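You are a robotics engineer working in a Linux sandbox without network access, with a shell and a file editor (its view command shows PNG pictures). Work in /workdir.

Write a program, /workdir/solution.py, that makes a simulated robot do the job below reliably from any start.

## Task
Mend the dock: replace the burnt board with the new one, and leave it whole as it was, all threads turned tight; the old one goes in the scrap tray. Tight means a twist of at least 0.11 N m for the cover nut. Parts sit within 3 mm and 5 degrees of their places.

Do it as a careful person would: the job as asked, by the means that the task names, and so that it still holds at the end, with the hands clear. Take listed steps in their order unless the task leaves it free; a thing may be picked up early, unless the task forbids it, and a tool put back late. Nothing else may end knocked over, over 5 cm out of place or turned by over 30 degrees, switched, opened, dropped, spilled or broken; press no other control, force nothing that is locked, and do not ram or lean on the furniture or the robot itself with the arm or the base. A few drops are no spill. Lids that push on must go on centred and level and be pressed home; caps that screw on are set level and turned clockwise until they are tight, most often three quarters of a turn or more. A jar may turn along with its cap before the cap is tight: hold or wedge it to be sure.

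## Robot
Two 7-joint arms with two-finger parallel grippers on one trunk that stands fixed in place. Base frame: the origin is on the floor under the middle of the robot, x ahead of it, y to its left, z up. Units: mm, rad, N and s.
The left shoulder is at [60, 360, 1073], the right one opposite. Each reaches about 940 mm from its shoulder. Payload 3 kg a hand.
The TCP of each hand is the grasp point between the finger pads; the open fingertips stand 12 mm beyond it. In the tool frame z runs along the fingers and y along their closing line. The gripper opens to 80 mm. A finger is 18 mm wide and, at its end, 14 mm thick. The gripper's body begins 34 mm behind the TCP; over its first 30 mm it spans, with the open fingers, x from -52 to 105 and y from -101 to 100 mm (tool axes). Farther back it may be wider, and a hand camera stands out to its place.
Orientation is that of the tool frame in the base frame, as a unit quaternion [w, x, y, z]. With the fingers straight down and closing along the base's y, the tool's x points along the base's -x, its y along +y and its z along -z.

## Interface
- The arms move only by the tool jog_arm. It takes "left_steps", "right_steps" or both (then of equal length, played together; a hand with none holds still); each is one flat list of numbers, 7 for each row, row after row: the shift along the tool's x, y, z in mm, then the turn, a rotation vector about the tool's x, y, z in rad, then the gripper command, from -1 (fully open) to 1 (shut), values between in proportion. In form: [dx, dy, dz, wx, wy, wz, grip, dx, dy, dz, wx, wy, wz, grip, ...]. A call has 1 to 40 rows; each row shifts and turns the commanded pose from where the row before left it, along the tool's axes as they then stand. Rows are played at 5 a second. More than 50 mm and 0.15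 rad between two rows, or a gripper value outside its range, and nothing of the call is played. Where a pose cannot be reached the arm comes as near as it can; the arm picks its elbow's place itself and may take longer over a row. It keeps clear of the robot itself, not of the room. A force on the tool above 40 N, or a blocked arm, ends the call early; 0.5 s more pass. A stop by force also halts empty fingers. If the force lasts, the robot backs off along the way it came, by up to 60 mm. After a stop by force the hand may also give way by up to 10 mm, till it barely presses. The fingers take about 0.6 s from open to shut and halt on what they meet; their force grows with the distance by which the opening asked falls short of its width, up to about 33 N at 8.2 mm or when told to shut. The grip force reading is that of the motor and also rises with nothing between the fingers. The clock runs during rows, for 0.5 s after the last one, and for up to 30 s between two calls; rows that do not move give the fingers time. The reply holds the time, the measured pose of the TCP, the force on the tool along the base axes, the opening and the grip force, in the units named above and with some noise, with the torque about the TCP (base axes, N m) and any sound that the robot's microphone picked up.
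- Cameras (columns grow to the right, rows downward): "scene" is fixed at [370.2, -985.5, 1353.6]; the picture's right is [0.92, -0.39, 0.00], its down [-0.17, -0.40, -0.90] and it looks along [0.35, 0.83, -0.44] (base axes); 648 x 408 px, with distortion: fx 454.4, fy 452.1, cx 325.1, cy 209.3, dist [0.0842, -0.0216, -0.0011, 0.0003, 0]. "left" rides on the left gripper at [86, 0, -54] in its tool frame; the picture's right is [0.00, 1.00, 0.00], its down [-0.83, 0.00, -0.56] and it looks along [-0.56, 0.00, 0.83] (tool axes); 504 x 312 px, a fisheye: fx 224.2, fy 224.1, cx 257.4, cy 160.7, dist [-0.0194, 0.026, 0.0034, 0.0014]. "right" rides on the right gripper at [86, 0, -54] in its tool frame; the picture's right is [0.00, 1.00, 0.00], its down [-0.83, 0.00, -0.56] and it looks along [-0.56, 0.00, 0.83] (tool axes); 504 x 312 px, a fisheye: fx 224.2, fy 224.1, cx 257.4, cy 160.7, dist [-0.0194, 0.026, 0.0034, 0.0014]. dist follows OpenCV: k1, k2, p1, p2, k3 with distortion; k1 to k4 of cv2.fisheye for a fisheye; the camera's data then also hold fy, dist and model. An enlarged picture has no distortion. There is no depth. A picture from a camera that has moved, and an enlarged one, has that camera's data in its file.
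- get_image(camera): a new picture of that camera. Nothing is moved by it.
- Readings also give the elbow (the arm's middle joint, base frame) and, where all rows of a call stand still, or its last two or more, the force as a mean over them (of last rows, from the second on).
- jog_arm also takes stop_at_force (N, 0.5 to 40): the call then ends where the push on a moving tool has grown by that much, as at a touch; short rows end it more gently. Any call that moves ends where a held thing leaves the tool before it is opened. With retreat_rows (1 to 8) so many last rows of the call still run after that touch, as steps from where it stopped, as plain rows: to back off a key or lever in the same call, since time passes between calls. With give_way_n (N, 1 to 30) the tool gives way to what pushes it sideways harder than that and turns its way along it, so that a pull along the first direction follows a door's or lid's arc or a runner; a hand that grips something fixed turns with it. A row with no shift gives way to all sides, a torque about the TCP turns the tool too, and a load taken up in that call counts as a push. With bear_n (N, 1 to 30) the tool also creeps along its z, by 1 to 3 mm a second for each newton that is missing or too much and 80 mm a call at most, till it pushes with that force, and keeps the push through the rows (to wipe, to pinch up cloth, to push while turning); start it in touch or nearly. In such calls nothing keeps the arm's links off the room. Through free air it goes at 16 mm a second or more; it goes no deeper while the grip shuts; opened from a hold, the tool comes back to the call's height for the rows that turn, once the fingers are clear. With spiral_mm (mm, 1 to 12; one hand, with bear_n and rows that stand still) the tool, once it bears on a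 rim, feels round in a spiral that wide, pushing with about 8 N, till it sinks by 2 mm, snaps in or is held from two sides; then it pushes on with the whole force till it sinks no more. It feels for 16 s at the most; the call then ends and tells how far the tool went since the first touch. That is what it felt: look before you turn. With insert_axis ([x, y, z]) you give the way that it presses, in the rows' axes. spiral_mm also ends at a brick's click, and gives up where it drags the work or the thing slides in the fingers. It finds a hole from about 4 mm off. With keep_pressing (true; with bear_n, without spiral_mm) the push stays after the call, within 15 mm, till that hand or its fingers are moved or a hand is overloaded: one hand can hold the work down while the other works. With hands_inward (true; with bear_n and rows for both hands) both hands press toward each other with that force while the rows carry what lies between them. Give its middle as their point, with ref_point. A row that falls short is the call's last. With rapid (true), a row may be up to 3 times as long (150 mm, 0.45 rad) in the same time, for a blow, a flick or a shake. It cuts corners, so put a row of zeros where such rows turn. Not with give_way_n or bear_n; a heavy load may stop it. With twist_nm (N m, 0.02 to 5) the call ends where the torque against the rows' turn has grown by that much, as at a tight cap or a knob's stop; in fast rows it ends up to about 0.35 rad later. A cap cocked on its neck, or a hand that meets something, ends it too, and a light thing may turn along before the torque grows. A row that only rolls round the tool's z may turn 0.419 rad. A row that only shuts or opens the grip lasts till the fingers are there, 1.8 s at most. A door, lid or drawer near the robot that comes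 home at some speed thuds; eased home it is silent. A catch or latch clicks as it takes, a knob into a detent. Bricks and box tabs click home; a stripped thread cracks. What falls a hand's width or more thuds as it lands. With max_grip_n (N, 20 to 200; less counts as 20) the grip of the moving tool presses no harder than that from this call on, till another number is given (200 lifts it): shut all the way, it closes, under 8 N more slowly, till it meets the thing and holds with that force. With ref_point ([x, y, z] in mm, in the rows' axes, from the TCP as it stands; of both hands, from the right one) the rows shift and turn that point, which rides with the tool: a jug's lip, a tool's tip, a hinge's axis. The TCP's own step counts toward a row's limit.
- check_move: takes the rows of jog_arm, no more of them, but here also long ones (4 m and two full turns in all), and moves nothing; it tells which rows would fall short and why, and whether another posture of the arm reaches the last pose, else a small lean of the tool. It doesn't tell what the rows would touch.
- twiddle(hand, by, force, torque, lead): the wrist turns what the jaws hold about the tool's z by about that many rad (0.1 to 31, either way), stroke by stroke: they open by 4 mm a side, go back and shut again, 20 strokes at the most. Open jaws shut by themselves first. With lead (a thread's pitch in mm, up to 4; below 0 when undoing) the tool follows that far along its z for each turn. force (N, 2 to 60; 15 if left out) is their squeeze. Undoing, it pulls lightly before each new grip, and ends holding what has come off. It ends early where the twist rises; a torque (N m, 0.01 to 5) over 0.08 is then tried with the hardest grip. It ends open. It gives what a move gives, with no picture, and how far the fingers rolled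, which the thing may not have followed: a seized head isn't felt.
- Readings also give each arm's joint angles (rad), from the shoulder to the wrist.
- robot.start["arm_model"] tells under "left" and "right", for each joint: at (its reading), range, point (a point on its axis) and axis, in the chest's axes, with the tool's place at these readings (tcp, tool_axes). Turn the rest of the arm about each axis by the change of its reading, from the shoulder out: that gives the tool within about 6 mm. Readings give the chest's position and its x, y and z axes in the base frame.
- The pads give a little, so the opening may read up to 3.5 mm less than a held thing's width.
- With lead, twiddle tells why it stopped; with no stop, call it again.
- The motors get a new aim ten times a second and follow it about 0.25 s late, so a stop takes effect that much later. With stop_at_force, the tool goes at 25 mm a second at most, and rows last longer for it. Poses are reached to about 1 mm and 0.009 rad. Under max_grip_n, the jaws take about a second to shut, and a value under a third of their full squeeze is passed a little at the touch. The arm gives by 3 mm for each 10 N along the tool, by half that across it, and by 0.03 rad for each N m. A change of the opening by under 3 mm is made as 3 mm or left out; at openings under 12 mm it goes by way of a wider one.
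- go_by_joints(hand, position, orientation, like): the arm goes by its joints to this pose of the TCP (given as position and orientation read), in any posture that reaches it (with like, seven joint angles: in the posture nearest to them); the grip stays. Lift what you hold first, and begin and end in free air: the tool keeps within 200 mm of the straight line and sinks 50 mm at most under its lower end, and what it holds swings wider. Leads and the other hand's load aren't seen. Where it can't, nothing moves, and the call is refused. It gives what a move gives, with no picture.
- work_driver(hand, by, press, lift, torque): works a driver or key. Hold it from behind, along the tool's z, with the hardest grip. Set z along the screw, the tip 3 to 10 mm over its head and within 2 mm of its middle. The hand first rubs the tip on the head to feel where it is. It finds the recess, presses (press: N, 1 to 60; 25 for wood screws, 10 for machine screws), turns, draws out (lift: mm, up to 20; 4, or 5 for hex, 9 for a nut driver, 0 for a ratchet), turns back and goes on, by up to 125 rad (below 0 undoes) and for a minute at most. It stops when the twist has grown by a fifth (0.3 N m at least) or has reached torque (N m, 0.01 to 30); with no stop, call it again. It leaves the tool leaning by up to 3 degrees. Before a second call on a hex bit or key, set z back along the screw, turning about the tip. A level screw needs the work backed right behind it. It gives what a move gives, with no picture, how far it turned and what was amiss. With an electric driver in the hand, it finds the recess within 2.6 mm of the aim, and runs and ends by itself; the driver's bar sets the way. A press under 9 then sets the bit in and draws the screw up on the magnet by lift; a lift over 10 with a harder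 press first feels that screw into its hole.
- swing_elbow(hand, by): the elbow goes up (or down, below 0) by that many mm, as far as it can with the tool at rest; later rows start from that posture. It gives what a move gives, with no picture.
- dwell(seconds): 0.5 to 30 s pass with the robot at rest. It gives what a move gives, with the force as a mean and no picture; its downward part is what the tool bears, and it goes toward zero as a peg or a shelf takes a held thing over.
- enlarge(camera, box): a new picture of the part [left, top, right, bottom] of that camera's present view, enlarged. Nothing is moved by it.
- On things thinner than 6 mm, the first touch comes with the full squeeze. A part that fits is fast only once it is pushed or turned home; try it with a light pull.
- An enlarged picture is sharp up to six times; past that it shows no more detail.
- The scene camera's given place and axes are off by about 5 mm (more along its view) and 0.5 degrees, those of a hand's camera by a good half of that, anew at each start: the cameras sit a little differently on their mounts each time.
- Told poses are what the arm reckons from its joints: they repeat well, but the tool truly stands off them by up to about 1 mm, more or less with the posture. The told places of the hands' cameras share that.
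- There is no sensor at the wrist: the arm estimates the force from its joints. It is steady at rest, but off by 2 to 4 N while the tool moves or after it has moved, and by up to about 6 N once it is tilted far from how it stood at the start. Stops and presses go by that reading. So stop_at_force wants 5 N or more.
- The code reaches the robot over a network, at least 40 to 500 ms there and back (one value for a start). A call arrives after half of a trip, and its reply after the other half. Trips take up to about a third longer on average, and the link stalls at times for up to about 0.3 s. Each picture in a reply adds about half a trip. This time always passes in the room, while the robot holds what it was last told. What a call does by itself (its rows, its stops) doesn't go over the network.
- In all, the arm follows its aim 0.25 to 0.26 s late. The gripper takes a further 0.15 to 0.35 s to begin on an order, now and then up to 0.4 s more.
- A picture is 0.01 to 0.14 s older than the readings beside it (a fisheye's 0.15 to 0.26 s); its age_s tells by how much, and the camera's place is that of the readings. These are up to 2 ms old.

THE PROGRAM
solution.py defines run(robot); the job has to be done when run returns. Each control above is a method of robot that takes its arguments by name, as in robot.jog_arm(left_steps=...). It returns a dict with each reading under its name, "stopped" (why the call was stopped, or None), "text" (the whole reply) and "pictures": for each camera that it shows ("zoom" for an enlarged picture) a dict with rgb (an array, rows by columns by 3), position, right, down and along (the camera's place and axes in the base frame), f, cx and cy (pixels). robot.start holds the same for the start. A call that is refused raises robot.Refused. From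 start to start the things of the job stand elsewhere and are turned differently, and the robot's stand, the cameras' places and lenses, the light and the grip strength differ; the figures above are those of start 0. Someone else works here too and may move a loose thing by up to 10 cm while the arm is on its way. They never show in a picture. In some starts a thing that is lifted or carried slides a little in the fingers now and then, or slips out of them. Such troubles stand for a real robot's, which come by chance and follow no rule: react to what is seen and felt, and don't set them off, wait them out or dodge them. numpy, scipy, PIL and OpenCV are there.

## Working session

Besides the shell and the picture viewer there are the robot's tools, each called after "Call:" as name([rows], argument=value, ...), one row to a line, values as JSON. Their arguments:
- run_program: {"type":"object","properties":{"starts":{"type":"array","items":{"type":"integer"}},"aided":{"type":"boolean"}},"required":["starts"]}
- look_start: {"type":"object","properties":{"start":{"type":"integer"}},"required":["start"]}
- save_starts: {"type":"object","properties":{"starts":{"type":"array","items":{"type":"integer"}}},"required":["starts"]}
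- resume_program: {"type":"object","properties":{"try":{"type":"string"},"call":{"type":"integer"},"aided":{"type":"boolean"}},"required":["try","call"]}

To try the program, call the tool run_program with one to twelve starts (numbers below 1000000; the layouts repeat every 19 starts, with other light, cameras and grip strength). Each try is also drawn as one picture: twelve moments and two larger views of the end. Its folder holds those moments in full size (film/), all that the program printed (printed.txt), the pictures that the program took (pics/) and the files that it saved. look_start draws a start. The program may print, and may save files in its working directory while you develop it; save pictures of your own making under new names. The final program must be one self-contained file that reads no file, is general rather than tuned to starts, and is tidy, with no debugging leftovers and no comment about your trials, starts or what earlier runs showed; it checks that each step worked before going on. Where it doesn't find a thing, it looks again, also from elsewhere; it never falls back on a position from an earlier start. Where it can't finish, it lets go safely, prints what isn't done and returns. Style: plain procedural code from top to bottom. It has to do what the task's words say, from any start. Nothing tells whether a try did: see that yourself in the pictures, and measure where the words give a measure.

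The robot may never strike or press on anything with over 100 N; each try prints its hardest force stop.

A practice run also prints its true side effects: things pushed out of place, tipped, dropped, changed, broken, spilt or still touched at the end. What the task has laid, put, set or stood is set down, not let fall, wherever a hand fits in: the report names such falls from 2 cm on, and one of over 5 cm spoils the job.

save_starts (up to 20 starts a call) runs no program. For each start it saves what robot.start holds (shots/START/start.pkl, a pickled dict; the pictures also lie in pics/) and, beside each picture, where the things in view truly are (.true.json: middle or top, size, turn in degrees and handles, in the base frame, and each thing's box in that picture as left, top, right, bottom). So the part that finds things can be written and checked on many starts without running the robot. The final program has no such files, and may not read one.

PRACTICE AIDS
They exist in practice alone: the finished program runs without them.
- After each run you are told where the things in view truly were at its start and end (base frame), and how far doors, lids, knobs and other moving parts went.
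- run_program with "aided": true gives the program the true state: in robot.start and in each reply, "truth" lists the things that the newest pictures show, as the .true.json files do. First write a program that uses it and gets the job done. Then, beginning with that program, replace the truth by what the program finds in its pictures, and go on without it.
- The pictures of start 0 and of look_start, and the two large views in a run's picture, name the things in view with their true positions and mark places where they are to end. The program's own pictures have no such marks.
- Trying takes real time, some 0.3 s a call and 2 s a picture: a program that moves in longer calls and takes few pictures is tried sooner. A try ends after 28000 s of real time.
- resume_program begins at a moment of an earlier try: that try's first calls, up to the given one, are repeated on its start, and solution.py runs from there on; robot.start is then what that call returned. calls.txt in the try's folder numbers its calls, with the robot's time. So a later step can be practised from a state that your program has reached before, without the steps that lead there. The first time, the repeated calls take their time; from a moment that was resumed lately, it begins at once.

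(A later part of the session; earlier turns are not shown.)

```bash
cd /workdir && cat src/c_vision.py
```

```text
# ---------------------------------------------------------------- pictures

# Ranges of log(G / R), log(G / B) and brightness for each colour, once the cast is taken out.
# The glossy boards have a second, paler range for where they mirror a lamp.
COLOURS = dict(
    mat=(0.36, 1.10, -0.13, 0.15, 25, 255), wood=(-0.24, 0.06, 0.14, 0.48, 70, 260),
    cover=(0.16, 0.85, 0.20, 0.85, 15, 170), pink=(-0.46, -0.21, -0.12, 0.07, 90, 260),
    pcb=(0.22, 2.50, 0.18, 1.10, 15, 220, 0.10, 0.40, 0.10, 0.40, 80, 220),
    yellow=(-0.60, 0.00, 0.72, 3.50, 40, 260), gold=(-0.75, -0.05, 0.40, 2.50, 45, 260),
    brown=(-0.90, -0.04, 0.14, 0.64, 5, 150), red=(-3.00, -0.65, -0.30, 0.60, 30, 260),
    blue=(-0.10, 1.00, -1.80, -0.30, 25, 220), white=(-0.15, 0.15, -0.10, 0.20, 70, 260),
    grey=(-0.15, 0.15, -0.12, 0.14, 55, 260), black=(-0.24, 0.16, -0.20, 0.21, -20, 80))
MAT_TINT = np.array([0.54, 0.03])


def tint_of(rgb):
    logs = np.log(rgb + 4)
    return logs[..., 1:2] - logs[..., ::2]


def colour_cast(rgb):
    """The camera's colour cast, read off the teal mat."""
    rgb = cv2.blur(rgb.astype(np.float32), (5, 5))
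    tints, middle = tint_of(rgb)[rgb[..., 1] > 60], MAT_TINT
    for radius in (0.2, 0.12, 0.08):
        near = tints[np.linalg.norm(tints - middle, axis=1) < radius]
        if len(near) < 500:
            return np.zeros(2)
        middle = np.median(near, axis=0)
    return middle - MAT_TINT


def likeness(view, colour, scale, blur=0.0):
    """A map, 0 to 1, of how much each pixel looks like the colour; scale is in pixels to the mm."""
    if colour.startswith("no "):
        return 1 - likeness(view, colour[3:], scale, blur)
    key = (colour, round(scale, 1), round(blur, 1))
    if key not in view["maps"]:
        if colour in COLOURS:
            like = np.max([np.prod([np.clip(0.5 + np.minimum(value - low, high - value) / soft, 0, 1)
                                    for value, (low, high), soft in zip(view["channels"], ranges, (0.12, 0.12, 20))], axis=0)
                           for ranges in np.reshape(COLOURS[colour], (-1, 3, 2)).tolist()], axis=0)
        else:
            level = np.log(view["channels"][2] + 8)
            contrast = level - cv2.GaussianBlur(level, (0, 0), 2.5 * scale)
            like = np.clip(contrast / (0.15 if colour == "light" else -0.25), 0, 1)
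        like = like.astype(np.float32)
        view["maps"][key] = cv2.GaussianBlur(like, (0, 0), blur) if blur else like
    return view["maps"][key]


def camera_pose(view):
    return view["told"] @ view["mount"]


def to_pixels(view, points):
    camera = camera_pose(view)
    local = (points - camera[:3, 3]) @ camera[:3, :3]
    if view["fisheye"] is None:
        flat = local[..., :2] / np.maximum(local[..., 2:], 1.0)
    else:
        radius = np.linalg.norm(local[..., :2], axis=-1, keepdims=True) + 1e-9
        angle = np.arctan2(radius, local[..., 2:])
        flat = local[..., :2] / radius * angle * np.polyval([*view["fisheye"][::-1], 1], angle ** 2)
    return flat * view["focus"] + view["centre"]


def sample(image, pixels):
    pixels = pixels.astype(np.float32)
    grid = pixels.reshape(-1, pixels.shape[-2], 2) if pixels.ndim > 1 else pixels.reshape(1, 1, 2)
    values = cv2.remap(image, grid, None, cv2.INTER_LINEAR, borderMode=cv2.BORDER_CONSTANT)
    return values.reshape(pixels.shape[:-1] + image.shape[2:])


def pixel_scale(view, point):
    """Pixels to the mm at this point."""
    steps = to_pixels(view, point + np.eye(3)) - to_pixels(view, point)
    return float(np.sqrt((steps ** 2).sum() / 2))


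def hide(view, corners):
    """Mark what a convex solid with these corners hides."""
    between = np.linspace(0, 1, 5)[:, None, None, None]
    pixels = to_pixels(view, (corners[:, None] * between + corners[None] * (1 - between)).reshape(-1, 3))
    hull = cv2.convexHull(np.clip(pixels, -2e4, 2e4).astype(np.int32))
    seen = view["seen"].copy()
    cv2.fillConvexPoly(seen, hull, 0)
    cv2.polylines(seen, [hull], True, 0, 5)
    return dict(view, seen=seen)


def told_pose(picture):
    pose = pose_at(picture["position"])
    pose[:3, :3] = Rotation.from_matrix(np.c_[picture["right"], picture["down"], picture["along"]]).as_matrix()
    return pose


def lens_of(picture):
    return dict(focus=np.array([picture["f"], picture.get("fy", picture["f"])]),
                centre=np.array([picture["cx"], picture["cy"]]),
                fisheye=list(picture["dist"]) if picture.get("model") == "fisheye" else None)


def make_view(picture, hand, opening, mount, cast):
    """A picture with its camera, its colour channels and a mask of what the hand does not hide."""
    smooth = cv2.GaussianBlur(np.asarray(picture["rgb"], np.float32), (0, 0), 0.8)
    tint = tint_of(smooth) - np.float32(cast)
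    view = dict(lens_of(picture), told=told_pose(picture), mount=mount, maps={}, root=np.sqrt(smooth + 4),
                channels=(tint[..., 0], tint[..., 1], smooth.max(axis=2)), seen=np.zeros(smooth.shape[:2], np.float32))
    view["seen"][2:-2, 2:-2] = 1
    if view["fisheye"] is not None:
        rows, columns = np.indices(view["seen"].shape)
        view["seen"] *= np.hypot(columns - view["centre"][0], rows - view["centre"][1]) < 1.08 * view["focus"][0]
    solids = [[[x, y, z] for x in (-22, 30) for y in (-100, 100) for z in (34, 50)]]
    for side in (-1, 1):
        solids.append([[x, side * (opening / 2 + y), z] for x in (-9.5, 9.5) for y in (0, 15) for z in (-12.5, 12)])
        solids.append([[x, side * (opening / 2 + y), z] for x in (-11, 11)
                       for y, z in ((4, 10), (17, 4), (8, 36), (42, 36))])
    for solid in solids:
        view = hide(view, carry_points(hand, solid))
    return view


# ---------------------------------------------------------------- fitting models to pictures

def first_hits(model, eye, points):
    """For the ray from the eye through each point: the first prism met, and where (1 = at the point)."""
    rays = points - eye
    nearest, which = np.full(len(points), np.inf), np.full(len(points), -1)
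    for index, solid in enumerate(model):
        planes = solid["planes"]
        rate = rays @ planes[:, :3].T + 1e-12
        crossing = (planes[:, 3] - planes[:, :3] @ eye) / rate
        enter = np.where(rate < 0, crossing, -np.inf).max(axis=1)
        leave = np.where(rate > 0, crossing, np.inf).min(axis=1)
        met = (enter < leave) & (enter < nearest)
        nearest[met], which[met] = enter[met], index
    return which, nearest


def colours_at(model, eye, points):
    return np.array([str(solid["colour"]) for solid in model] + ["None"])[first_hits(model, eye, points)[0]]


def silhouettes(model, eye, most):
    """Points on the coloured solids' outlines: place, tangent, way out, way in to the middle, and which solid."""
    rows = []
    for index, solid in enumerate(model):
        if solid["weight"]:
            facing = (solid["planes"][:, :3] @ eye > solid["planes"][:, 3])[solid["faces"]]
            on = np.flatnonzero(facing[:, 0] != facing[:, 1])
            on = on[::len(on) // most + 1]
            rows.append(np.c_[solid["points"][on], solid["tangents"][on],
                              solid["points"][on] - solid["corners"].mean(axis=0), np.full(len(on), index)])
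    points, tangents, spokes, owners = np.split(np.concatenate(rows), [3, 6, 9], axis=1)
    outward = unit(np.cross(tangents, points - eye))
    depths = (spokes * outward).sum(axis=1, keepdims=True)
    return points, tangents, outward * np.sign(depths), np.abs(depths), owners[:, 0].astype(int)


def patch_samples(model, eye, gap):
    """By colour: points that should show it (weight over 0) and points around that should not."""
    points, _, outward, depths, owners = silhouettes(model, eye, 50)
    deep = (depths[:, 0] > 7) & (np.arange(len(points)) % 2 == 0)
    inner = np.r_[points - outward * np.minimum(gap, depths), (points - outward * depths / 2)[deep]]
    colours, weights = (np.array([solid[key] for solid in model]) for key in ("colour", "weight"))
    rows = []
    for points, owners, sign in ((inner, np.r_[owners, owners[deep]], 1), (points + outward * gap, owners, -1)):
        keep = (colours_at(model, eye, points) == colours[owners]) == (sign > 0)
        points, owners = points[keep], owners[keep]
        rows.append(np.c_[points, sign * weights[owners] / np.bincount(owners, minlength=1)[owners], owners])
    rows = np.concatenate(rows)
    colours = colours[rows[:, 4].astype(int)]
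    return {colour: rows[colours == colour, :4] for colour in dict.fromkeys(colours)}


def edge_samples(model, eye):
    """Visible points where a solid's colour ends: place, tangent, way out and colour."""
    points, tangents, outward, _, owners = silhouettes(model, eye, 500)
    colours = np.array([str(solid["colour"]) for solid in model])[owners]
    visible = first_hits(model, eye, points)[1] > 1 - 0.6 / np.linalg.norm(points - eye, axis=1)
    visible &= colours_at(model, eye, points + 0.5 * outward) != colours
    return points[visible], tangents[visible], outward[visible], colours[visible]


def eye_in(view, pose):
    return (inverse(pose) @ camera_pose(view))[:3, 3]


def sweep(views, model, around, span, yaws, keep):
    """The best level poses of a model within span of a point, at that point's height."""
    step = 2.0
    samples = patch_samples(model, np.array([0, 0, 1e4]), 3.0)
    inner = int(span / step)
    margin = int(max(np.linalg.norm(rows[:, :2], axis=1).max() for rows in samples.values()) / step) + 2
    axis = np.arange(-inner - margin, inner + margin + 1) * step
    grid = np.stack(np.meshgrid(axis, axis, [0.0], indexing="ij"), -1)[:, :, 0] + around
    scales, size = [pixel_scale(view, np.array(around, float)) for view in views], 2 * inner + 1
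    turns = np.array([pose_at([0, 0, 0], yaw)[:2, :2].T for yaw in yaws])
    scores = np.zeros((len(yaws), size, size), np.float32)
    for colour, rows in samples.items():
        likes = [likeness(view, colour, scale, 0.7 * scale) * view["seen"] + 0.25 * (1 - view["seen"])
                 for view, scale in zip(views, scales)]
        heights = np.round(rows[:, 2] / 2) * 2
        for height in np.unique(heights):
            layer = sum(sample(like, to_pixels(view, grid + [0, 0, height])) for view, like in zip(views, likes))
            part = rows[heights == height]
            for score, cells in zip(scores, np.round(part[:, :2] @ turns / step).astype(int) + margin):
                for (i, j), weight in zip(cells, np.float32(part[:, 3])):
                    score += weight * layer[i:i + size, j:j + size]
    poses = []
    for _ in range(keep):
        k, i, j = np.unravel_index(scores.argmax(), scores.shape)
        if scores[k, i, j] <= 0:
            break
        poses.append(pose_at(grid[i + margin, j + margin], yaws[k]))
        scores[np.abs(wrap(np.array(yaws) - yaws[k])) < 35, max(0, i - 5):i + 6, max(0, j - 5):j + 6] = 0
    return poses


def patch_scores(view, samples, poses, blur):
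    """How well the colours match at each of the poses: 1 at best, 0 on a plain ground."""
    scale = pixel_scale(view, poses[0, :3, 3])
    total, weight = np.zeros(len(poses)), 0.0
    for colour, rows in samples.items():
        pixels = to_pixels(view, rows[:, :3] @ poses[:, :3, :3].transpose(0, 2, 1) + poses[:, None, :3, 3])
        seen = sample(view["seen"], pixels[0]) > 0.99
        like = sample(likeness(view, colour, scale, blur * scale), pixels)
        shares = np.abs(rows[:, 3]) * seen
        inside, outside = shares * (rows[:, 3] > 0), shares * (rows[:, 3] < 0)
        total = total + like @ inside - like @ outside * inside.sum() / max(outside.sum(), 1e-6)
        weight += inside.sum()
    whole = sum(rows[rows[:, 3] > 0, 3].sum() for rows in samples.values())
    return total / max(weight, 0.3 * whole, 1e-6)


def nudged(pose, steps):
    """The pose after shifts and turns (x, y, z, then about x, y, z) in its own axes; one for each row."""
    change = np.tile(np.eye(4), (len(steps), 1, 1))
    change[:, :3, :3] = Rotation.from_rotvec(steps[:, 3:], degrees=True).as_matrix()
    change[:, :3, 3] = steps[:, :3]
    return pose @ change


def settle(views, model, pose, spread):
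    """Search around a pose, by the given spread, for the best match of the colours."""
    random = np.random.default_rng(0)
    spread, best = np.array(spread, float), np.zeros(6)
    cover = np.diag(spread ** 2)
    if len(views) == 1 and min(spread[:2]) > 1:
        sight = eye_in(views[0], pose)
        along = np.r_[sight / max(abs(sight[2]), 0.4 * np.linalg.norm(sight)) * spread[2], 0, 0, 0]
        cover += np.outer(along, along) - np.diag([0, 0, spread[2] ** 2, 0, 0, 0])
    for gap, blur, rounds in ((2.5, 1.2, 5), (1.2, 0.5, 7)):
        samples = [patch_samples(model, eye_in(view, nudged(pose, best[None])[0]), gap) for view in views]
        for _ in range(rounds):
            steps = np.r_[[best], random.multivariate_normal(best, cover, 400)]
            poses = nudged(pose, steps)
            scores = np.mean([patch_scores(view, patches, poses, blur) for view, patches in zip(views, samples)], axis=0)
            order = np.argsort(-scores + 0.002 * ((steps / spread) ** 2).sum(axis=1))[:30]
            offsets = steps[order] - best
            cover = 0.2 * cover + 0.8 * offsets.T @ offsets / len(offsets)
            best = steps[order[:10]].mean(axis=0)
    return nudged(pose, best[None])[0]


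def match_edges(view, model, pose, reach):
    """For each model edge point in view, the place of the picture's edge within reach of it."""
    points, tangents, outward, colours = edge_samples(model, eye_in(view, pose))
    pixels, along, out = (to_pixels(view, carry_points(pose, points + step)) for step in (0, tangents, outward))
    along -= pixels
    normals = unit(along[:, ::-1] * [1, -1])
    normals *= np.sign(((out - pixels) * normals).sum(axis=1))[:, None]
    scale = pixel_scale(view, pose[:3, 3])
    side, half = int(np.clip(1.2 * scale, 4, 12)), int(max(2 * reach * scale, 4))
    offsets = np.arange(-half - side, half + side + 1) * 0.5
    taps = (pixels[:, None] + offsets[:, None] * normals[:, None]
            + np.array([-0.4, 0, 0.4])[:, None, None, None] * along[:, None])
    profile = sample(view["root"], taps).mean(axis=0)
    like = np.zeros(profile.shape[:2])
    for colour in set(colours):
        like[colours == colour] = sample(likeness(view, colour, scale), taps[:, colours == colour]).mean(axis=0)
    change = np.linalg.norm(profile[:, side + 2:2 - side] - profile[:, side - 2:-side - 2], axis=2)
    gate = like[:, :-2 * side] - like[:, 2 * side:]
    offsets = offsets[side:-side]
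    strength = change * np.clip(gate + 0.15, 0.02, 0.7) * (1 - 0.5 * (offsets / offsets[-1]) ** 2)
    rows, peak = np.arange(len(points)), strength[:, 1:-1].argmax(axis=1) + 1
    before, here, after = (change[rows, peak + k] for k in (-1, 0, 1))
    shift = offsets[peak] + 0.5 * np.clip((after - before) / np.maximum(4 * here - 2 * before - 2 * after, 1e-6), -1, 1)
    trust = np.clip(here / 0.5, 0, 1) * np.clip(gate[rows, peak] * 2 + 0.3, 0, 1)
    seen = sample(view["seen"], taps[1, :, side:-side]).min(axis=1) > 0.99
    return dict(view=view, scale=scale, points=points[seen], normals=normals[seen], trust=trust[seen],
                places=(pixels + normals * shift[:, None])[seen], share=seen.mean())


def edge_errors(matches, pose):
    errors = []
    for match in matches:
        pixels = to_pixels(match["view"], carry_points(pose, match["points"]))
        errors.append(((pixels - match["places"]) * match["normals"]).sum(axis=1) / match["scale"])
    return np.concatenate(errors)


def offset_between(pose, other):
    """The shifts and turns that lead from one pose to another, in the first one's axes."""
    change = inverse(pose) @ other
    return np.r_[change[:3, 3], Rotation.from_matrix(change[:3, :3]).as_rotvec(degrees=True)]


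def refine(views, model, pose, spread, prior=None):
    """Fit a pose to the edges in the views. Gives it with the share of the visible edges that agree."""
    prior = pose if prior is None else prior
    steps, stiffness = offset_between(prior, pose), np.array(spread, float) ** -2
    for reach in (2.0, 1.2, 0.8):
        matches = [match_edges(view, model, pose, reach) for view in views]
        trust = np.concatenate([match["trust"] for match in matches])
        if len(trust) < 6:
            return pose, 0.0
        pixel = 1 / min(match["scale"] for match in matches)
        for _ in range(4):
            errors = edge_errors(matches, pose)
            slopes = np.array([edge_errors(matches, near) - errors
                               for near in nudged(prior, steps + 0.01 * np.eye(6))]).T / 0.01
            weights = trust / (1 + (errors / max(reach / 4, pixel / 2)) ** 2) * 2000 / len(trust)
            steps = steps - np.linalg.solve(slopes.T * weights @ slopes + np.diag(stiffness),
                                            slopes.T @ (weights * errors) + steps * stiffness)
            pose = nudged(prior, steps[None])[0]
    agree = trust * (np.abs(edge_errors(matches, pose)) < max(0.4, pixel))
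    return pose, agree.mean() * min(1.0, max(match["share"] for match in matches) / 0.3)


def solve_mount(cameras, poses):
    """The camera's true mount and the pose of one level thing, from its fits in several views."""
    prior = pose_at(poses[0][:3, 3], yaw_of(poses[0]))

    def unpack(values):
        return nudged(prior, values[None, :6])[0], nudged(np.eye(4), values[None, 6:])[0]

    def misfits(values):
        thing, mount = unpack(values)
        return np.array([offset_between(thing, camera @ mount @ inverse(camera) @ pose)
                         for camera, pose in zip(cameras, poses)])

    def weighed(values):
        return np.r_[(misfits(values) / [0.3, 0.3, 0.3, 0.25, 0.25, 0.08]).ravel(),
                     values / [30, 30, 30, 0.1, 0.1, 10, 4, 4, 5, 0.4, 0.4, 0.4]]

    values = least_squares(weighed, np.zeros(12), loss="soft_l1", f_scale=2.0).x
    return *unpack(values), np.abs(misfits(values)[:, :3]).max()


def colour_match(views, model, pose):
    """How well the colours match at this pose; each of the model's main colours has to be there."""
    main, matches = {solid["colour"] for solid in model if solid["weight"] >= 2}, []
    for view in views:
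        samples = patch_samples(model, eye_in(view, pose), 1.5)
        matches.append(min([patch_scores(view, samples, pose[None], 0.3)[0]]
                           + [1.5 * patch_scores(view, {colour: samples[colour]}, pose[None], 0.3)[0]
                              for colour in main & set(samples)]))
    return np.mean(matches)


def fit_from(views, model, guess, spread, prior=None, prior_spread=None):
    """Colours first, then edges. Gives the pose and a score: about 0.8 for the real thing, under 0.4 for others.

    The shield's holes and the cover's contacts repeat, so these two are also tried one pitch to each side.
    """
    start = settle(views, model, guess, spread)
    prior = guess if prior is None else prior
    prior_spread = 2.0 * np.array(spread) if prior_spread is None else prior_spread
    hops = [(0, 0)] + [(1, 0), (-1, 0), (0, 1), (0, -1)] * (model is SHIELD or model is COVER)
    best = None
    for _ in range(3):
        starts = [start @ pose_at([HOLE_PITCH * i, HOLE_PITCH * j, 0]) for i, j in hops]
        choice = np.argmax([colour_match(views, model, pose) for pose in starts])
        if best is not None and choice == 0:
            break
        start, agreement = refine(views, model, starts[choice], prior_spread, prior)
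        best = start, np.sqrt(agreement * max(0.0, colour_match(views, model, start)))
    return best


def poses_by_holes(views):
    """The shield's pose from each enlarged view that shows its whole grid of holes."""
    poses = []
    for view in views:
        if view["fisheye"] is None:
            level = np.log(view["channels"][2] + 8)
            ground = cv2.morphologyEx(level, cv2.MORPH_CLOSE, np.ones((21, 21), np.uint8))
            settings = cv2.SimpleBlobDetector_Params()
            settings.minArea, settings.minDistBetweenBlobs, settings.minConvexity = 5, 4, 0.85
            found, centres = cv2.findCirclesGrid(np.uint8(255 * np.exp(level - ground)), (7, 5),
                                                 blobDetector=cv2.SimpleBlobDetector_create(settings))
            if found:
                rays = (centres.reshape(-1, 2) - view["centre"]) / view["focus"]
                _, turn, shift = cv2.solvePnP(HOLES * [1, 1, 0], rays, np.eye(3), None, flags=cv2.SOLVEPNP_IPPE)
                pose = camera_pose(view) @ turned(np.degrees(turn[:, 0]), shift[:, 0])
                poses.append(pose @ turned([180 * (pose[2, 2] < 0), 0, 0]) @ pose_at([0, 0, -HOLES[0, 2]]))
    return poses
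```

```bash
cd /workdir && cat src/d_robot.py
```

```text
# ---------------------------------------------------------------- the arms
# A hand's pose is its tool frame turned upright: z points up the fingers and the camera looks along x.

FLIP = np.diag([-1.0, 1.0, -1.0, 1.0])
SIDES = {"left": 1, "right": -1}
FINGERTIP, FINGER_HALF_WIDTH, FINGER_THICKNESS = 12.0, 9.0, 14.0
# The hand's body and its camera as boxes: back, front, half width and height over the grasp point.
BODY = ((-32, 32, 101, 34), (-32, 52, 101, 44), (-105, 0, 30, 44), (-105, 52, 101, 60))
BODY_CORNERS = np.array([[x, side * y, z] for side in (-1, 1)
                         for x, y, z in ((-105, 45, 52), (-32, 101, 34), (32, 101, 34), (52, 101, 44))])
WRIST_HEIGHT, WRIST_OFFSET, ARM_LENGTH, ROLL_RANGE = 207.0, 88.0, 719.0, 164.0
TOUCH_FORCE = 9.0

state = {}      # the robot, its last readings, the hand at work and where the work area ends
hands = {}      # by hand: commanded pose, grip, load and camera
places = {}     # by thing: its last known pose
shapes = {}     # by thing: the way that it lies
seats = {}      # by part: its place in the housing's frame
lost = set()    # the parts that have to be searched for
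ledges = {}     # points on what else the fingers may meet: the mat's edge, the foam pad, and by part what they met beside it


class Setback(Exception):
    """A step went wrong in a way that another attempt may mend."""


class Stuck(Exception):
    """The job cannot be finished."""


def call(control, **arguments):
    reply = getattr(state["robot"], control)(**arguments)
    state["readings"].update(reply)
    return reply


def hand_pose(hand):
    pose = pose_at(state["readings"][hand + "_position"])
    pose[:3, :3] = Rotation.from_quat(np.roll(state["readings"][hand + "_orientation"], -1)).as_matrix()
    return pose @ FLIP


def jaw_width(hand):
    return state["readings"][hand + "_width"]


def reach_left(hand, pose):
    """How many mm more the arm could stretch at this pose."""
    wrist = pose[:3, 3] + WRIST_HEIGHT * pose[:3, 2] - hands[hand]["shoulder"]
    return ARM_LENGTH - np.hypot(np.hypot(*wrist[:2]) - WRIST_OFFSET, wrist[2])


def middle_yaw(hand, pose):
    """The hand's yaw at the middle of the wrist's roll."""
    x, y, _ = pose[:3, 3] - hands[hand]["shoulder"]
    return np.degrees(np.arctan2(y, x)) - 45 * SIDES[hand]


def roll_left(hand, pose):
    return ROLL_RANGE - abs(wrap(yaw_of(pose) - middle_yaw(hand, pose)))


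def room_left(pose):
    """How far the hand's body is inside the work area's right end."""
    return carry_points(pose, BODY_CORNERS)[:, 1].min() - state["right end"]


def within_reach(hand, pose, spare=3.0):
    """The pose, drawn into the work area and toward the shoulder as far as the arm's length asks."""
    pose = pose_at([0, max(0.0, -room_left(pose)), 0]) @ pose
    for _ in range(300):
        if reach_left(hand, pose) >= spare:
            break
        pose = pose_at(2 * unit((hands[hand]["shoulder"] - pose[:3, 3]) * [1, 1, 0])) @ pose
    return pose


def poses_between(hand, start, goal, step):
    """A straight way that turns the wrist the way round that it can go."""
    yaws = [middle_yaw(hand, pose) + wrap(yaw_of(pose) - middle_yaw(hand, pose)) for pose in (start, goal)]
    leans = [offset_between(levelled(pose), pose)[3:] for pose in (start, goal)]
    turn = abs(yaws[1] - yaws[0]) + 1.5 * np.linalg.norm(leans[1] - leans[0])
    count = int(np.ceil(max(np.linalg.norm(goal[:3, 3] - start[:3, 3]) / step, turn / 7.5, 1e-6)))
    return [pose_at(start[:3, 3] * (1 - t) + goal[:3, 3] * t, yaws[0] * (1 - t) + yaws[1] * t)
            @ turned(leans[0] * (1 - t) + leans[1] * t) for t in np.arange(1, count + 1) / count]


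def go(hand, *goals, step=40.0, guarded=False):
    """Move through the goals and come to rest. Gives whether the way was free; a lost load is a setback."""
    own, rows = hands[hand], []
    for goal in goals:
        for pose in poses_between(hand, own["aim"], goal, step):
            offset = offset_between(own["aim"] @ FLIP, pose @ FLIP)
            rows.append([*offset[:3], *np.radians(offset[3:]), own["grip"]])
            own["aim"] = pose
    rows += [[0.0] * 6 + [own["grip"]]] * 3
    options = dict(stop_at_force=TOUCH_FORCE) if guarded else {}
    stopped = ""
    while rows and not stopped:
        steps, rows = [float(value) for row in rows[:40] for value in row], rows[40:]
        stopped = call("jog_arm", **{hand + "_steps": steps}, **options)["stopped"] or ""
    miss = offset_between(own["aim"], hand_pose(hand))
    arrived = not stopped and np.linalg.norm(miss[:3]) < 3 and np.linalg.norm(miss[3:]) < 2
    own["aim"] = nudged(own["aim"], miss[None] * (0.4 if arrived else 1.0))[0]
    if own["load"] and (jaw_width(hand) < own["width"] - 4 or "left the tool" in stopped):
        name = own["load"]
        let_go(hand)
        places[name] = pose_at([*places[name][:2, 3], mat_height()], yaw_of(places[name]))
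        lost.add(name)
        raise Setback(f"the {name} slipped out of the fingers")
    return arrived


def set_jaws(hand, opening):
    grip = 1 - opening / 40
    if abs(grip - hands[hand]["grip"]) > 0.01:
        hands[hand]["grip"] = grip
        call("jog_arm", **{hand + "_steps": [0.0] * 6 + [grip]})


def let_go(hand):
    """Ease off, open the fingers and draw the hand up and back."""
    own = hands[hand]
    places[own["load"]], own["load"] = hand_pose(hand) @ own["hold"], None
    go(hand, raised(own["aim"], 0.8))
    set_jaws(hand, own["opening"])
    go(hand, within_reach(hand, raised(own["aim"] @ pose_at([0, 0, 15]), 15)), step=10.0)


def lower(hand, goal, beyond=0.0, slow=5.0):
    """Feel the way down to the goal, and that much beyond. Gives the height over the goal at the end."""
    for _ in range(2):
        start = hand_pose(hand)[2, 3] - goal[2, 3]
        if start < slow + 3 or go(hand, raised(goal, slow), step=4.0, guarded=True):
            go(hand, raised(goal, -beyond), step=1.5, guarded=True)
        height = hand_pose(hand)[2, 3] - goal[2, 3]
        if height < 1.5 or start - height < 1.0:
            break
    return height


def lift(hand, height):
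    goal = raised(hands[hand]["aim"], height)
    if not any(go(hand, goal, step=3.0, guarded=True) for _ in range(3)):
        raise Setback(f"the {hands[hand]['load']} did not come free")


def align(hand, goal, tolerance=0.4):
    """Go to the goal, and again until the hand stands that close to it sideways."""
    for _ in range(4):
        go(hand, goal, step=5.0, guarded=True)
        if apart(hand_pose(hand), goal) < tolerance:
            break


# ---------------------------------------------------------------- keeping clear

def mat_height():
    return places["housing"][2, 3]


def corners_at(name, pose=None):
    return carry_points(places[name] if pose is None else pose, shapes[name]["corners"])


def known_points(*but):
    """Points on the edges of all things known."""
    return np.concatenate([carry_points(pose, shapes[name]["points"]) for name, pose in places.items() if name not in but]
                          + list(ledges.values()))


def known_solids(but):
    return [solid for name, pose in places.items() if name != but for solid in moved(shapes[name]["solid"], pose)]


def body_gaps(x, y, z, margin):
    """How far the hand's body is above those of the points, given in its frame, that lie under it."""
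    return np.concatenate([height - z[(x > back - margin) & (x < front + margin) & (np.abs(y) < side + margin)]
                           for back, front, side, height in BODY])


def headroom(pose, points, opening, load, margin):
    """How far the hand's body, and its fingers with their load, are above the given points."""
    x, y, z = carry_points(inverse(pose), points).T
    fingers = (np.abs(x) < FINGER_HALF_WIDTH + margin) & (np.abs(y) < opening / 2 + FINGER_THICKNESS + margin)
    gaps = [body_gaps(x, y, z, margin), -FINGERTIP - z[fingers]]
    if load is not None:
        least, most = load.min(axis=0), load.max(axis=0)
        gaps.append(least[2] - z[(x > least[0] - margin) & (x < most[0] + margin)
                                 & (y > least[1] - margin) & (y < most[1] + margin)])
    return np.min(np.concatenate(gaps), initial=np.inf)


def can_work(hand, pose, points, opening, spare=0.0):
    """Whether the arm reaches this pose with the hand's body and its open fingers clear of the points."""
    if reach_left(hand, pose) < 7 + spare or roll_left(hand, pose) < 8 + spare or room_left(pose) < spare:
        return False
    x, y, z = carry_points(inverse(pose), points).T
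    out, margin = np.abs(y) - opening / 2, 1 + spare / 4
    fingers = ((np.abs(x) < FINGER_HALF_WIDTH + margin + 3 * (z > 4)) & (z > -FINGERTIP - 1)
               & (out > -1) & (out < FINGER_THICKNESS + margin + 0.75 * np.maximum(z - 4, 0)))
    return not fingers.any() and (body_gaps(x, y, z, 3 + spare) > 3).all()


def travel(hand, goal):
    """Rise, cross over and come to stand at or above the goal, no higher than the things on the way ask."""
    own, load = hands[hand], None
    step, margin, gap, floor = 20.0, 14.0, 12.0, mat_height() + 45
    if own["load"]:
        step, margin, gap = 12.0, 6.0, 10.0 if own["width"] > 18 else 6.0
        load = corners_at(own["load"], own["hold"])
    way = [own["aim"]] + poses_between(hand, own["aim"], goal, step)
    points, heights = known_points(own["load"]), []
    for share, pose in zip(np.linspace(0, 1, len(way)), way):
        if own["load"]:
            floor = pose[2, 3] + mat_height() + 6 + gap - carry_points(pose, load)[:, 2].min()
        elif share < 1:
            floor = max(pose[2, 3], mat_height() + (85 if apart(way[0], goal) > 25 else 45))
        else:
            floor = mat_height() + 45
        heights.append(max(floor, pose[2, 3] + gap - headroom(pose, points, jaw_width(hand), load, margin),
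                           goal[2, 3] if apart(pose, goal) < 30 else 0))
    heights = [max(heights[max(0, k - 1):k + 2]) for k in range(len(way))] + [heights[-1]]
    way = [within_reach(hand, raised(pose, height - pose[2, 3])) for pose, height in zip(way + [goal], heights)]
    if not go(hand, *way, step=15.0 if own["load"] else 40.0) and not go(hand, way[-1], guarded=True):
        raise Setback(f"the {hand} hand did not get through")


def parking(hand):
    return pose_at(hands[hand]["shoulder"] + [390, 140 * SIDES[hand], 130])


def park(hand):
    """Up, back toward the trunk and out to the side."""
    rest, now = parking(hand), hands[hand]["aim"]
    up = within_reach(hand, raised(now, max(0.0, rest[2, 3] - 200 - now[2, 3])))
    go(hand, up, pose_at([rest[0, 3], up[1, 3], rest[2, 3]]), rest)


def unwind(hand):
    """Park the hand and bring its arm back to the posture that it had at the start."""
    park(hand)
    try:
        call("go_by_joints", hand=hand, position=state["readings"][hand + "_position"],
             orientation=state["readings"][hand + "_orientation"], like=hands[hand]["posture"])
    except state["robot"].Refused:
        print(f"The {hand} arm keeps its posture.")
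    hands[hand]["aim"] = hand_pose(hand)


def use(hand):
    """Make this the hand at work, with the other out of its way, its elbow up and its camera calibrated."""
    twisted = abs(state["readings"][hand + "_joint angles"][2]) > 1.0
    if state["working"] != hand:
        park(state["working"])
    if twisted:
        unwind(hand)
    if state["working"] != hand or twisted:
        state["working"] = hand
        rest = parking(hand)
        go(hand, pose_at([rest[0, 3], places["housing"][1, 3], rest[2, 3]]))
    if not hands[hand]["calibrated"]:
        calibrate(hand)
    return hand


def best_hand(pose):
    """The hand at work if it reaches well above the pose with ease, else the one that reaches it better."""
    pose = raised(levelled(pose), 40)
    if reach_left(state["working"], pose) >= 20:
        return state["working"]
    return max(hands, key=lambda hand: reach_left(hand, pose))
```

```bash
cd /workdir && cat src/e_look.py
```

```text
# ---------------------------------------------------------------- finding things

SURE, CLEAR = 0.5, 0.8      # the scores from which a fit counts as the thing, and needs no second try
BENCH_GUESS = 850.0
STEEP_LEANS = [turned(lean, [0, 0, 8]) @ pose_at([0, 0, -8]) for lean in ([45, 0, 0], [-45, 0, 0], [0, 45, 0], [0, -45, 0])]


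def look(hand, corners=None):
    """A picture from the hand's camera; enlarged around the corners, if given."""
    own = hands[hand]
    picture = None
    if corners is not None:
        lens = dict(own["lens"], told=hand_pose(hand) @ own["camera"], mount=own["mount"])
        pixels = to_pixels(lens, corners)
        least, most = np.clip(pixels.min(axis=0) - 12, 0, own["size"]), np.clip(pixels.max(axis=0) + 12, 0, own["size"])
        if (most - least).min() > 20:
            middle, half = (least + most) / 2, np.maximum((most - least) / 2, 42)
            window = np.r_[np.maximum(middle - half, 0), np.minimum(middle + half, own["size"])]
            picture = call("enlarge", camera=hand, box=[int(value) for value in window])["pictures"]["zoom"]
    if picture is None:
        picture = call("get_image", camera=hand)["pictures"][hand]
    return make_view(picture, hand_pose(hand), jaw_width(hand), own["mount"], own["cast"])


def look_past_load(hand, corners=None):
    own, view = hands[hand], look(hand, corners)
    for solid in shapes[own["load"]]["solid"]:
        view = hide(view, carry_points(hand_pose(hand) @ own["hold"], solid["corners"] * 1.03))
    return view


def look_closely(hand, name, corners, yaws, height):
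    """Enlarged pictures of the corners from that height above them, at the yaws or as near as leaves the sight free."""
    point, inner = [*corners[:, :2].mean(axis=0), corners[:, 2].max() + height], (corners + corners.mean(axis=0)) / 2
    others, views, used = known_solids(name), [], []
    for yaw in yaws:
        choices = []
        for swing in range(-180, 180, 30):
            stand = within_reach(hand, pose_at(point, yaw + swing), 5.0)
            hidden = np.mean(first_hits(others, (stand @ hands[hand]["camera"])[:3, 3], inner)[1] < 0.9)
            barred = roll_left(hand, stand) < 4 or any(abs(wrap(yaw + swing - other)) < 45 for other in used)
            choices.append((abs(swing) + 300 * hidden + 1000 * barred, stand))
        stand = min(choices, key=lambda choice: choice[0])[1]
        travel(hand, stand)
        used.append(yaw_of(stand))
        views.append(look(hand, corners))
    return views


def two_sides(hand, pose, last=None):
    """Two yaws at right angles that the wrist can take over this pose, ending with the last if that is given."""
    middle = middle_yaw(hand, pose)
    yaw = middle + np.clip(wrap((yaw_of(hands[hand]["aim"]) if last is None else last) - middle), -150, 150)
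    other = yaw - 90 * np.sign(yaw - middle + 1e-6)
    return (yaw, other) if last is None else (other, yaw)


def overview(hand, point, yaw=0.0):
    """A wide picture of the bench around a point."""
    stand = pose_at([*point[:2], mat_height() + 190], yaw) @ pose_at([-70, 0, 0])
    set_jaws(hand, 80)
    travel(hand, within_reach(hand, stand, 20.0))
    return look(hand)


def fit_shape(views, shape, guess, height_spread=4.0, slant=None):
    slant = slant or shape["slant"]
    spread = [3, 3, height_spread, slant, slant, 3 if shape["period"] else 0.01]
    return fit_from(views, shape["model"], guess, spread, guess if tilt_of(guess) > 4 else levelled(guess))


def candidates(views, shape, around, span, heights):
    """Poses at which the colours suggest this shape, with how well they match, the likeliest first."""
    found, yaws = [], np.arange(0, shape["period"] or 1, 5.0 if np.ptp(shape["corners"]) > 30 else 15.0)
    for height in heights:
        for pose in sweep(views, shape["rough"], [*around[:2], height], span, yaws, 4):
            found.append((colour_match(views, shape["rough"], pose), pose))
    kept = []
    for match, pose in sorted(found, key=lambda item: -item[0]):
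        if match > 0.2 and all(np.abs(offset_between(pose, other)).max() > 12 for _, other in kept):
            kept.append((match, pose))
    return kept


def nearest_turn(name, pose):
    """Of the turns that look alike, the one nearest to the last known."""
    change = wrap(yaw_of(pose) - yaw_of(places.get(name, pose)))
    return pose @ pose_at([0, 0, 0], 180 * (shapes[name]["period"] == 180 and abs(change) > 90))


def hide_twin(views, name):
    """The views with the other nut masked, if the thing is a nut."""
    for other, place in places.items():
        if other != name and other not in lost and SHAPES[other] is SHAPES[name]:
            views = [hide(view, carry_points(place, shapes[other]["corners"] * 1.12)) for view in views]
    return views


def is_distinct(shape):
    """Whether the shape shows so many details that nothing else is taken for it."""
    return shape["period"] and not shape["doubt"]


def could_rest(name, shape, pose):
    """Whether a thing could lie like this: not too steeply, and on the ground or over something known."""
    height = carry_points(pose, shape["corners"])[:, 2].min() - mat_height()
    borne = height < 20 or any(apart(pose, place) < 130 for other, place in places.items() if other != name)
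    return tilt_of(pose) < (78 if is_distinct(shape) else 40) and height > -25 and borne


def identify(views, name, around, heights, options=None):
    """The best fit near a point among the ways in which the thing can lie: score, shape and pose."""
    views, best = hide_twin(views, name), (0.0, SHAPES[name][0], None)
    for shape in options or SHAPES[name]:
        guesses = poses_by_holes(views) if shape["model"] is SHIELD else []
        guesses += [pose for _, pose in candidates(views, shape, around, 36, heights)[:3]]
        starts = [(guess, shape["slant"]) for guess in guesses]
        if "grip" in shape:
            starts += [(guess, 12.0) for guess in guesses]
            starts += [(guess @ lean, 14.0) for guess in guesses[:2] for lean in STEEP_LEANS if is_distinct(shape)]
        for guess, slant in starts:
            if best[0] >= CLEAR and (best[1] is shape or is_distinct(best[1])) or best[0] >= SURE + 0.1 and slant > 12:
                break
            pose, score = fit_shape(views, shape, guess, 5.0 if slant <= 12 else 8.0, slant)
            if score < CLEAR or not is_distinct(shape):
                score -= 0.006 * np.clip(tilt_of(pose) - 15, 0, 25)
            if (score - shape["doubt"] > best[0] - best[1]["doubt"] + 0.02 * (slant > shape["slant"])
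                    and could_rest(name, shape, pose)):
                best = score, shape, pose
    return best


def recognise(views, name, guess):
    """The thing's pose if the views show it at or near the guess, else None. A loose part may have tipped over."""
    shape = shapes[name]
    pose, score = fit_shape(hide_twin(views, name), shape, guess)
    if score < CLEAR:
        options = [shape] if is_upright(name) and not is_aside(name) else None
        other = identify(views, name, guess[:3, 3], [guess[2, 3]], options)
        if other[0] - other[1]["doubt"] > score - shape["doubt"] + 0.06:
            score, shape, pose = other
    if score < SURE + shape["doubt"] / 2:
        return None
    shapes[name] = shape
    return nearest_turn(name, pose)


def space_around(name, point):
    """The corners of a box that holds the thing, however it lies near the point."""
    half = np.abs(SHAPES[name][0]["corners"][:, :2]).max() + 20
    tallest = max(shape["corners"][:, 2].max() for shape in SHAPES[name])
    return point + corners_of([box(0, 0, 2 * half, 2 * half, -5, tallest + 5)])


def search(hand, name, around):
    """Look for a thing from several places, farther afield each time, and note where and how it lies."""
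    dock, loose = places["housing"][:3, 3], "grip" in SHAPES[name][0]
    far, near = (mat_height() + np.array(steps if loose else [0]) for steps in ([-3, 12, 36], [-8, 0, 8, 16, 27, 39]))
    sideways = -90.0 * SIDES[hand]
    for point, yaw, span in ((around, 0, 140), (around, sideways, 140), (around + [90, 0, 0], 0, 200),
                             (dock, 0, 300), (dock + [0, 250, 0], 0, 300), (dock + [60, -100, 0], sideways, 300)):
        views = hide_twin([overview(hand, point, yaw)], name)
        hints = sorted((hint for shape in SHAPES[name] for hint in candidates(views, shape, point, span, far)),
                       key=lambda hint: np.linalg.norm(hint[1][:2, 3] - around[:2]) / 1000 - hint[0])
        spots, fits = [dock] * (name == "shield"), []
        for _, pose in hints:
            if len(spots) < 5 and all(np.linalg.norm(pose[:2, 3] - spot[:2]) > 25 for spot in spots):
                spots.append(pose[:3, 3])
        for spot in spots:
            fits.append(identify([look(hand, space_around(name, spot))], name, spot, far))
            if fits[-1][0] >= CLEAR and not fits[-1][1]["doubt"]:
                break
        fits = sorted((fit for fit in fits if fit[0] > SURE - 0.15), key=lambda fit: fit[1]["doubt"] - fit[0])
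        for score, shape, pose in fits[:3]:
            if loose and not (score >= CLEAR and is_distinct(shape)):
                space = space_around(name, pose[:3, 3])
                views = look_closely(hand, name, space, two_sides(hand, pose), max(30.0, np.ptp(space[:, 0]) / 2))
                score, shape, pose = identify(views, name, pose[:3, 3], near)
            if score >= SURE + shape["doubt"] / 2:
                shapes[name] = shape
                note_place(name, nearest_turn(name, pose))
                lost.discard(name)
                return
    raise Stuck(f"the {name} was not found")


def locate(hand, name, yaw=None):
    """Measure a thing from close by, a small one from two sides. If it is not seen, search and look from another side."""
    swings = [0, 45, -45, 90, -90, 0, 180]
    for _ in range(len(swings)):
        guess, corners = places[name], corners_at(name)
        if np.ptp(shapes[name]["corners"]) < 30:
            yaws = two_sides(hand, guess, yaw)
        else:
            turns = [yaw_of(guess), yaw_of(guess) + 180] if yaw is None else [yaw]
            yaws = [max(turns, key=lambda angle: min(40, roll_left(hand, pose_at(guess[:3, 3], angle))))]
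        views = look_closely(hand, name, corners, np.add(yaws, swings[0]), 42.0 if len(yaws) == 1 else 32.0)
        pose = recognise(views, name, guess)
        if pose is None:
            search(hand, name, guess[:3, 3])
            if apart(places[name], guess) < 8:
                swings.pop(0)
            continue
        note_place(name, pose)
        if apart(pose, guess) < 4 and abs(wrap(yaw_of(pose) - yaw_of(guess))) < 5:
            return pose
    raise Stuck(f"the {name} could not be measured")


def note_place(name, pose):
    """Note a thing's pose; what is in the dock moves with the housing."""
    if name == "housing":
        pose = levelled(pose)
        for part in [part for part in seats if is_seated(part, 3.0)]:
            places[part] = pose @ inverse(places[name]) @ places[part]
    if name in ledges and apart(pose, places[name]) > 2:
        del ledges[name]
    places[name] = pose


def seat_of(name):
    return places["housing"] @ seats[name]


def resting_pose(name):
    return places[name] if tilt_of(places[name]) > 2.5 else levelled(places[name])


def is_upright(name):
    return shapes[name] is SHAPES[name][0]


def is_seated(name, slack=1.0):
    period = shapes[name]["period"]
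    shift = carry_points(inverse(seat_of(name)), places[name][:3, 3])
    twist = wrap(yaw_of(places[name]) - yaw_of(seat_of(name)), period) if period else 0.0
    return (name not in lost and is_upright(name) and np.hypot(*shift[:2]) < 2.0 * slack and abs(shift[2]) < 2.0 * slack
            and tilt_of(places[name]) < 2.5 * slack and abs(twist) < 3 * slack)


def is_aside(name):
    x, y, _ = carry_points(inverse(places["housing"]), corners_at(name)).T
    return name not in lost and (x.min() > 68 or x.max() < -68 or y.min() > 48 or y.max() < -48)


def locate_dock():
    """Measure the dock, by its cover while that is on, else by its rim. Gives the hand that did it."""
    hand = use(best_hand(places["housing"]))
    if is_seated("cover", 3.0):
        before = places["cover"]
        housing = locate(hand, "cover") @ inverse(before) @ places["housing"]
        places["cover"] = before
        note_place("housing", housing)
    elif is_aside("cover"):
        locate(hand, "housing")
    return hand


def fit_between_fingers(hand, name, guess):
    """The pose of a part between the fingers, which fix all but its slide and its swing; None if it is not seen."""
    view = look(hand, corners_at(name, guess))
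    if shapes[name]["period"]:
        spreads = [2, 0.3, 2, 0.3, 2, 0.3], [6, 0.3, 6, 0.3, 12, 0.3]
        loose = [10, 0.6, 10, 0.5, 20, 0.5]
    else:
        spreads = [0.2, 0.2, 2, 0.05, 0.05, 0.01], [0.2, 0.2, 5, 0.05, 0.05, 0.01]
        loose = [0.05, 0.05, 6, 0.05, 0.05, 0.01]
    best = None, SURE - 0.1
    for spread in spreads:
        best = max(best, fit_from([view], shapes[name]["model"], guess, spread, None, loose), key=lambda fit: fit[1])
        if best[1] > CLEAR - 0.1:
            break
    return best[0]


def close_range_bias(hand, name):
    """With the open fingers around a part: the step from where it lies to where it seems to lie from so near."""
    place = resting_pose(name)
    seen = fit_between_fingers(hand, name, place)
    return inverse(place) @ seen if seen is not None and apart(seen, place) < 2.5 else np.eye(4)


def measure_hold(hand):
    """Measure how the load sits in the fingers."""
    own = hands[hand]
    name, pose = own["load"], hand_pose(hand)
    seen = fit_between_fingers(hand, name, pose @ own["hold"] @ own["bias"])
    if seen is None:
        raise Setback(f"the {name} was not seen in the fingers")
    own["hold"] = inverse(pose) @ seen @ inverse(own["bias"])
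    if np.linalg.norm(offset_between(own["first hold"], own["hold"]) * [1 / 10, 0, 1 / 12, 0, 1 / 8, 0]) > 1:
        raise Setback(f"the {name} has slid too far in the fingers")


def is_still_there(hand, model, pose, corners):
    """With the load in hand, check that something level has not moved."""
    spread = [1.5, 1.5, 0.05, 0.02, 0.02, 0.01 if model is STUD else 1.0]
    found, score = fit_from([look_past_load(hand, corners)], model, pose, spread)
    return score > SURE - 0.12 and apart(found, pose) < 1.8


def find_dock(hand):
    """Find the closed dock from high up and note where its parts must be."""
    rest, cover = parking(hand), shapes["cover"]
    for bench in BENCH_GUESS + np.array([0, -40, 40, -80, 80]):
        for lookout in ([30, -400, -40], [130, -250, -40], [130, -480, -10]):
            stand = pose_at(rest[:3, 3] + lookout)
            go(hand, stand)
            for _, guess in candidates([look(hand)], cover, stand[:3, 3] + [200, 0, 0], 300,
                                       [bench + MAT_THICKNESS + RIM_HEIGHT])[:5]:
                pose, score = fit_shape([look(hand, corners_at("cover", guess))], cover, guess, 10.0)
                if tilt_of(pose) < 4 and score > SURE + 0.1:
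                    places["housing"] = pose_at(pose[:3, 3] - [0, 0, RIM_HEIGHT], wrap(yaw_of(pose) + 90, 180) - 90)
                    seats.update({"cover": pose_at([0, 0, RIM_HEIGHT]), "shield": pose_at([0, 0, 4.8]),
                                  "burnt board": pose_at([0, 0, 10]), "left nut": pose_at([-STUD_X, 0, COVER_TOP]),
                                  "right nut": pose_at([STUD_X, 0, COVER_TOP])})
                    places.update({name: seat_of(name) for name in seats})
                    return
    raise Stuck("the dock was not found")


def calibrate(hand):
    """Find the camera's true mount by looking at the dock while the wrist rolls."""
    own = hands[hand]
    name = "housing" if is_aside("cover") else "cover"
    set_jaws(hand, 80)
    for _ in range(4):
        cameras, poses = [], []
        stand = within_reach(hand, raised(places["housing"], 98), 25.0)
        for roll in (0, 100, 50, -50, -100):
            travel(hand, pose_at(stand[:3, 3], middle_yaw(hand, stand) + roll))
            view = look(hand, corners_at(name))
            pose = recognise([view], name, places[name])
            if pose is not None:
                cameras.append(view["told"])
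                poses.append(pose)
        if len(poses) >= 3:
            pose, mount, misfit = solve_mount(cameras, poses)
            if misfit < 1.5:
                break
        else:
            before = places[name]
            search(hand, name, before[:3, 3])
            pose = places[name]
            places["cover"] = before if name == "cover" else places["cover"]
        note_place("housing", pose_at([*pose[:2, 3], mat_height()], yaw_of(pose)))
    else:
        raise Stuck(f"the {hand} camera could not be calibrated")
    housing = raised(pose, -RIM_HEIGHT if name == "cover" else 0)
    rise = mat_height() - housing[2, 3] if any(other["calibrated"] for other in hands.values()) else 0.0
    own.update(mount=mount, calibrated=True)
    raise_camera(hand, rise)
    note_place("housing", raised(housing, rise))


def raise_camera(hand, rise):
    own = hands[hand]
    own["mount"] = inverse(own["camera"]) @ raised(own["camera"] @ own["mount"], rise)


def feel_height():
    """Touch the cover with the fingertips, which settles how high the camera sits on the hand."""
    for _ in range(3):
        hand = locate_dock()
        set_jaws(hand, 70)
        touch = raised(places["housing"], COVER_TOP + FINGERTIP)
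        if abs(wrap(yaw_of(touch) - yaw_of(hand_pose(hand)))) > 90:
            touch = touch @ pose_at([0, 0, 0], 180)
        go(hand, raised(touch, 35))
        rise = lower(hand, raised(touch, -14), slow=26.0) - 14
        go(hand, raised(touch, 45))
        if abs(rise) < 12:
            raise_camera(hand, rise)
            note_place("housing", raised(places["housing"], rise))
            return
    raise Stuck("the cover was not felt where it was seen")


# ---------------------------------------------------------------- free places

CELL = 3.0


def map_ground(hand):
    """A grid over the work area: its points, which of them are bare, and which of those are on the mat."""
    dock = places["housing"][:3, 3]
    grid = np.stack(np.meshgrid(np.arange(-240, 150, CELL), np.arange(-240, 600, CELL), [0.0], indexing="ij"), -1)
    grid = grid[:, :, 0] + dock
    mat, wood, pad = np.zeros((3,) + grid.shape[:2], np.uint8)
    for offset in (0, 280):
        view = overview(hand, dock + [-20, offset, 0])
        for ground, colour, height in ((mat, "mat", 0), (wood, "wood", -MAT_THICKNESS), (pad, "pink", PAD_THICKNESS)):
            ground |= sample(likeness(view, colour, 1.0) * view["seen"], to_pixels(view, grid + [0, 0, height])) > 0.5
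    near = np.ones((5, 5), np.uint8)
    ground = dict(grid=grid, mat=np.float32(mat), bare=mat | wood | (cv2.dilate(mat, near) & cv2.dilate(wood, near)))
    ledges["mat"] = grid[(mat & cv2.dilate(wood, near)) > 0] - [0, 0, 2]
    ledges["pad"] = grid[cv2.morphologyEx(pad, cv2.MORPH_OPEN, near) > 0] + [0, 0, PAD_THICKNESS - 1]
    for name in places:
        occupy(ground, corners_at(name))
    return ground


def occupy(ground, corners):
    cells = (corners[:, 1::-1] - ground["grid"][0, 0, 1::-1]) / CELL
    cv2.fillConvexPoly(ground["bare"], cv2.convexHull(np.round(cells).astype(np.int32)), 0)


def free_spots(ground, half, yaws):
    """Costs and poses at which a rectangle of these half sides lies on bare mat or bench, the handiest first."""
    grid, axis = ground["grid"], np.arange(-48, 49) * CELL
    room = cv2.distanceTransform(np.pad(ground["bare"], 1), cv2.DIST_L2, 5)[1:-1, 1:-1] * CELL
    from_mat = cv2.distanceTransform(np.uint8(ground["mat"] == 0), cv2.DIST_L2, 5) * CELL
    cells = np.stack(np.meshgrid(axis, axis, [0.0], indexing="ij"), -1)[:, :, 0]
    from_edge = grid[..., 0] - grid[ground["bare"].argmax(axis=0), 0, 0]
    spots = []
    for rank, yaw in enumerate(yaws):
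        area = (np.abs(carry_points(pose_at([0, 0, 0], -yaw), cells)[..., :2]) <= np.add(half, 1)).all(axis=-1)
        margin = cv2.erode(room, area.astype(np.uint8), borderValue=0)
        on_mat = cv2.filter2D(ground["mat"], -1, np.float32(area / area.sum()))
        cost = (np.linalg.norm(grid[..., :2] - places["housing"][:2, 3], axis=-1) - 6 * np.minimum(margin, 20)
                + 3 * np.maximum(60 - from_edge, 0) + 40 * rank
                + 20 * np.maximum(15 - cv2.erode(from_mat, area.astype(np.uint8)), 0) * (on_mat <= 0.005)
                + 400 * ((on_mat > 0.005) & (on_mat < 0.995)) + 800 * ((on_mat > 0.005) & (on_mat < 0.62)))
        for i, j in 2 * np.argwhere(margin[::2, ::2] >= 3):
            spots.append((cost[i, j], grid[i, j] - [0, 0, MAT_THICKNESS * (on_mat[i, j] < 0.005)], yaw))
    return ((cost, pose_at(point, yaw)) for cost, point, yaw in sorted(spots, key=lambda spot: spot[0]))
```

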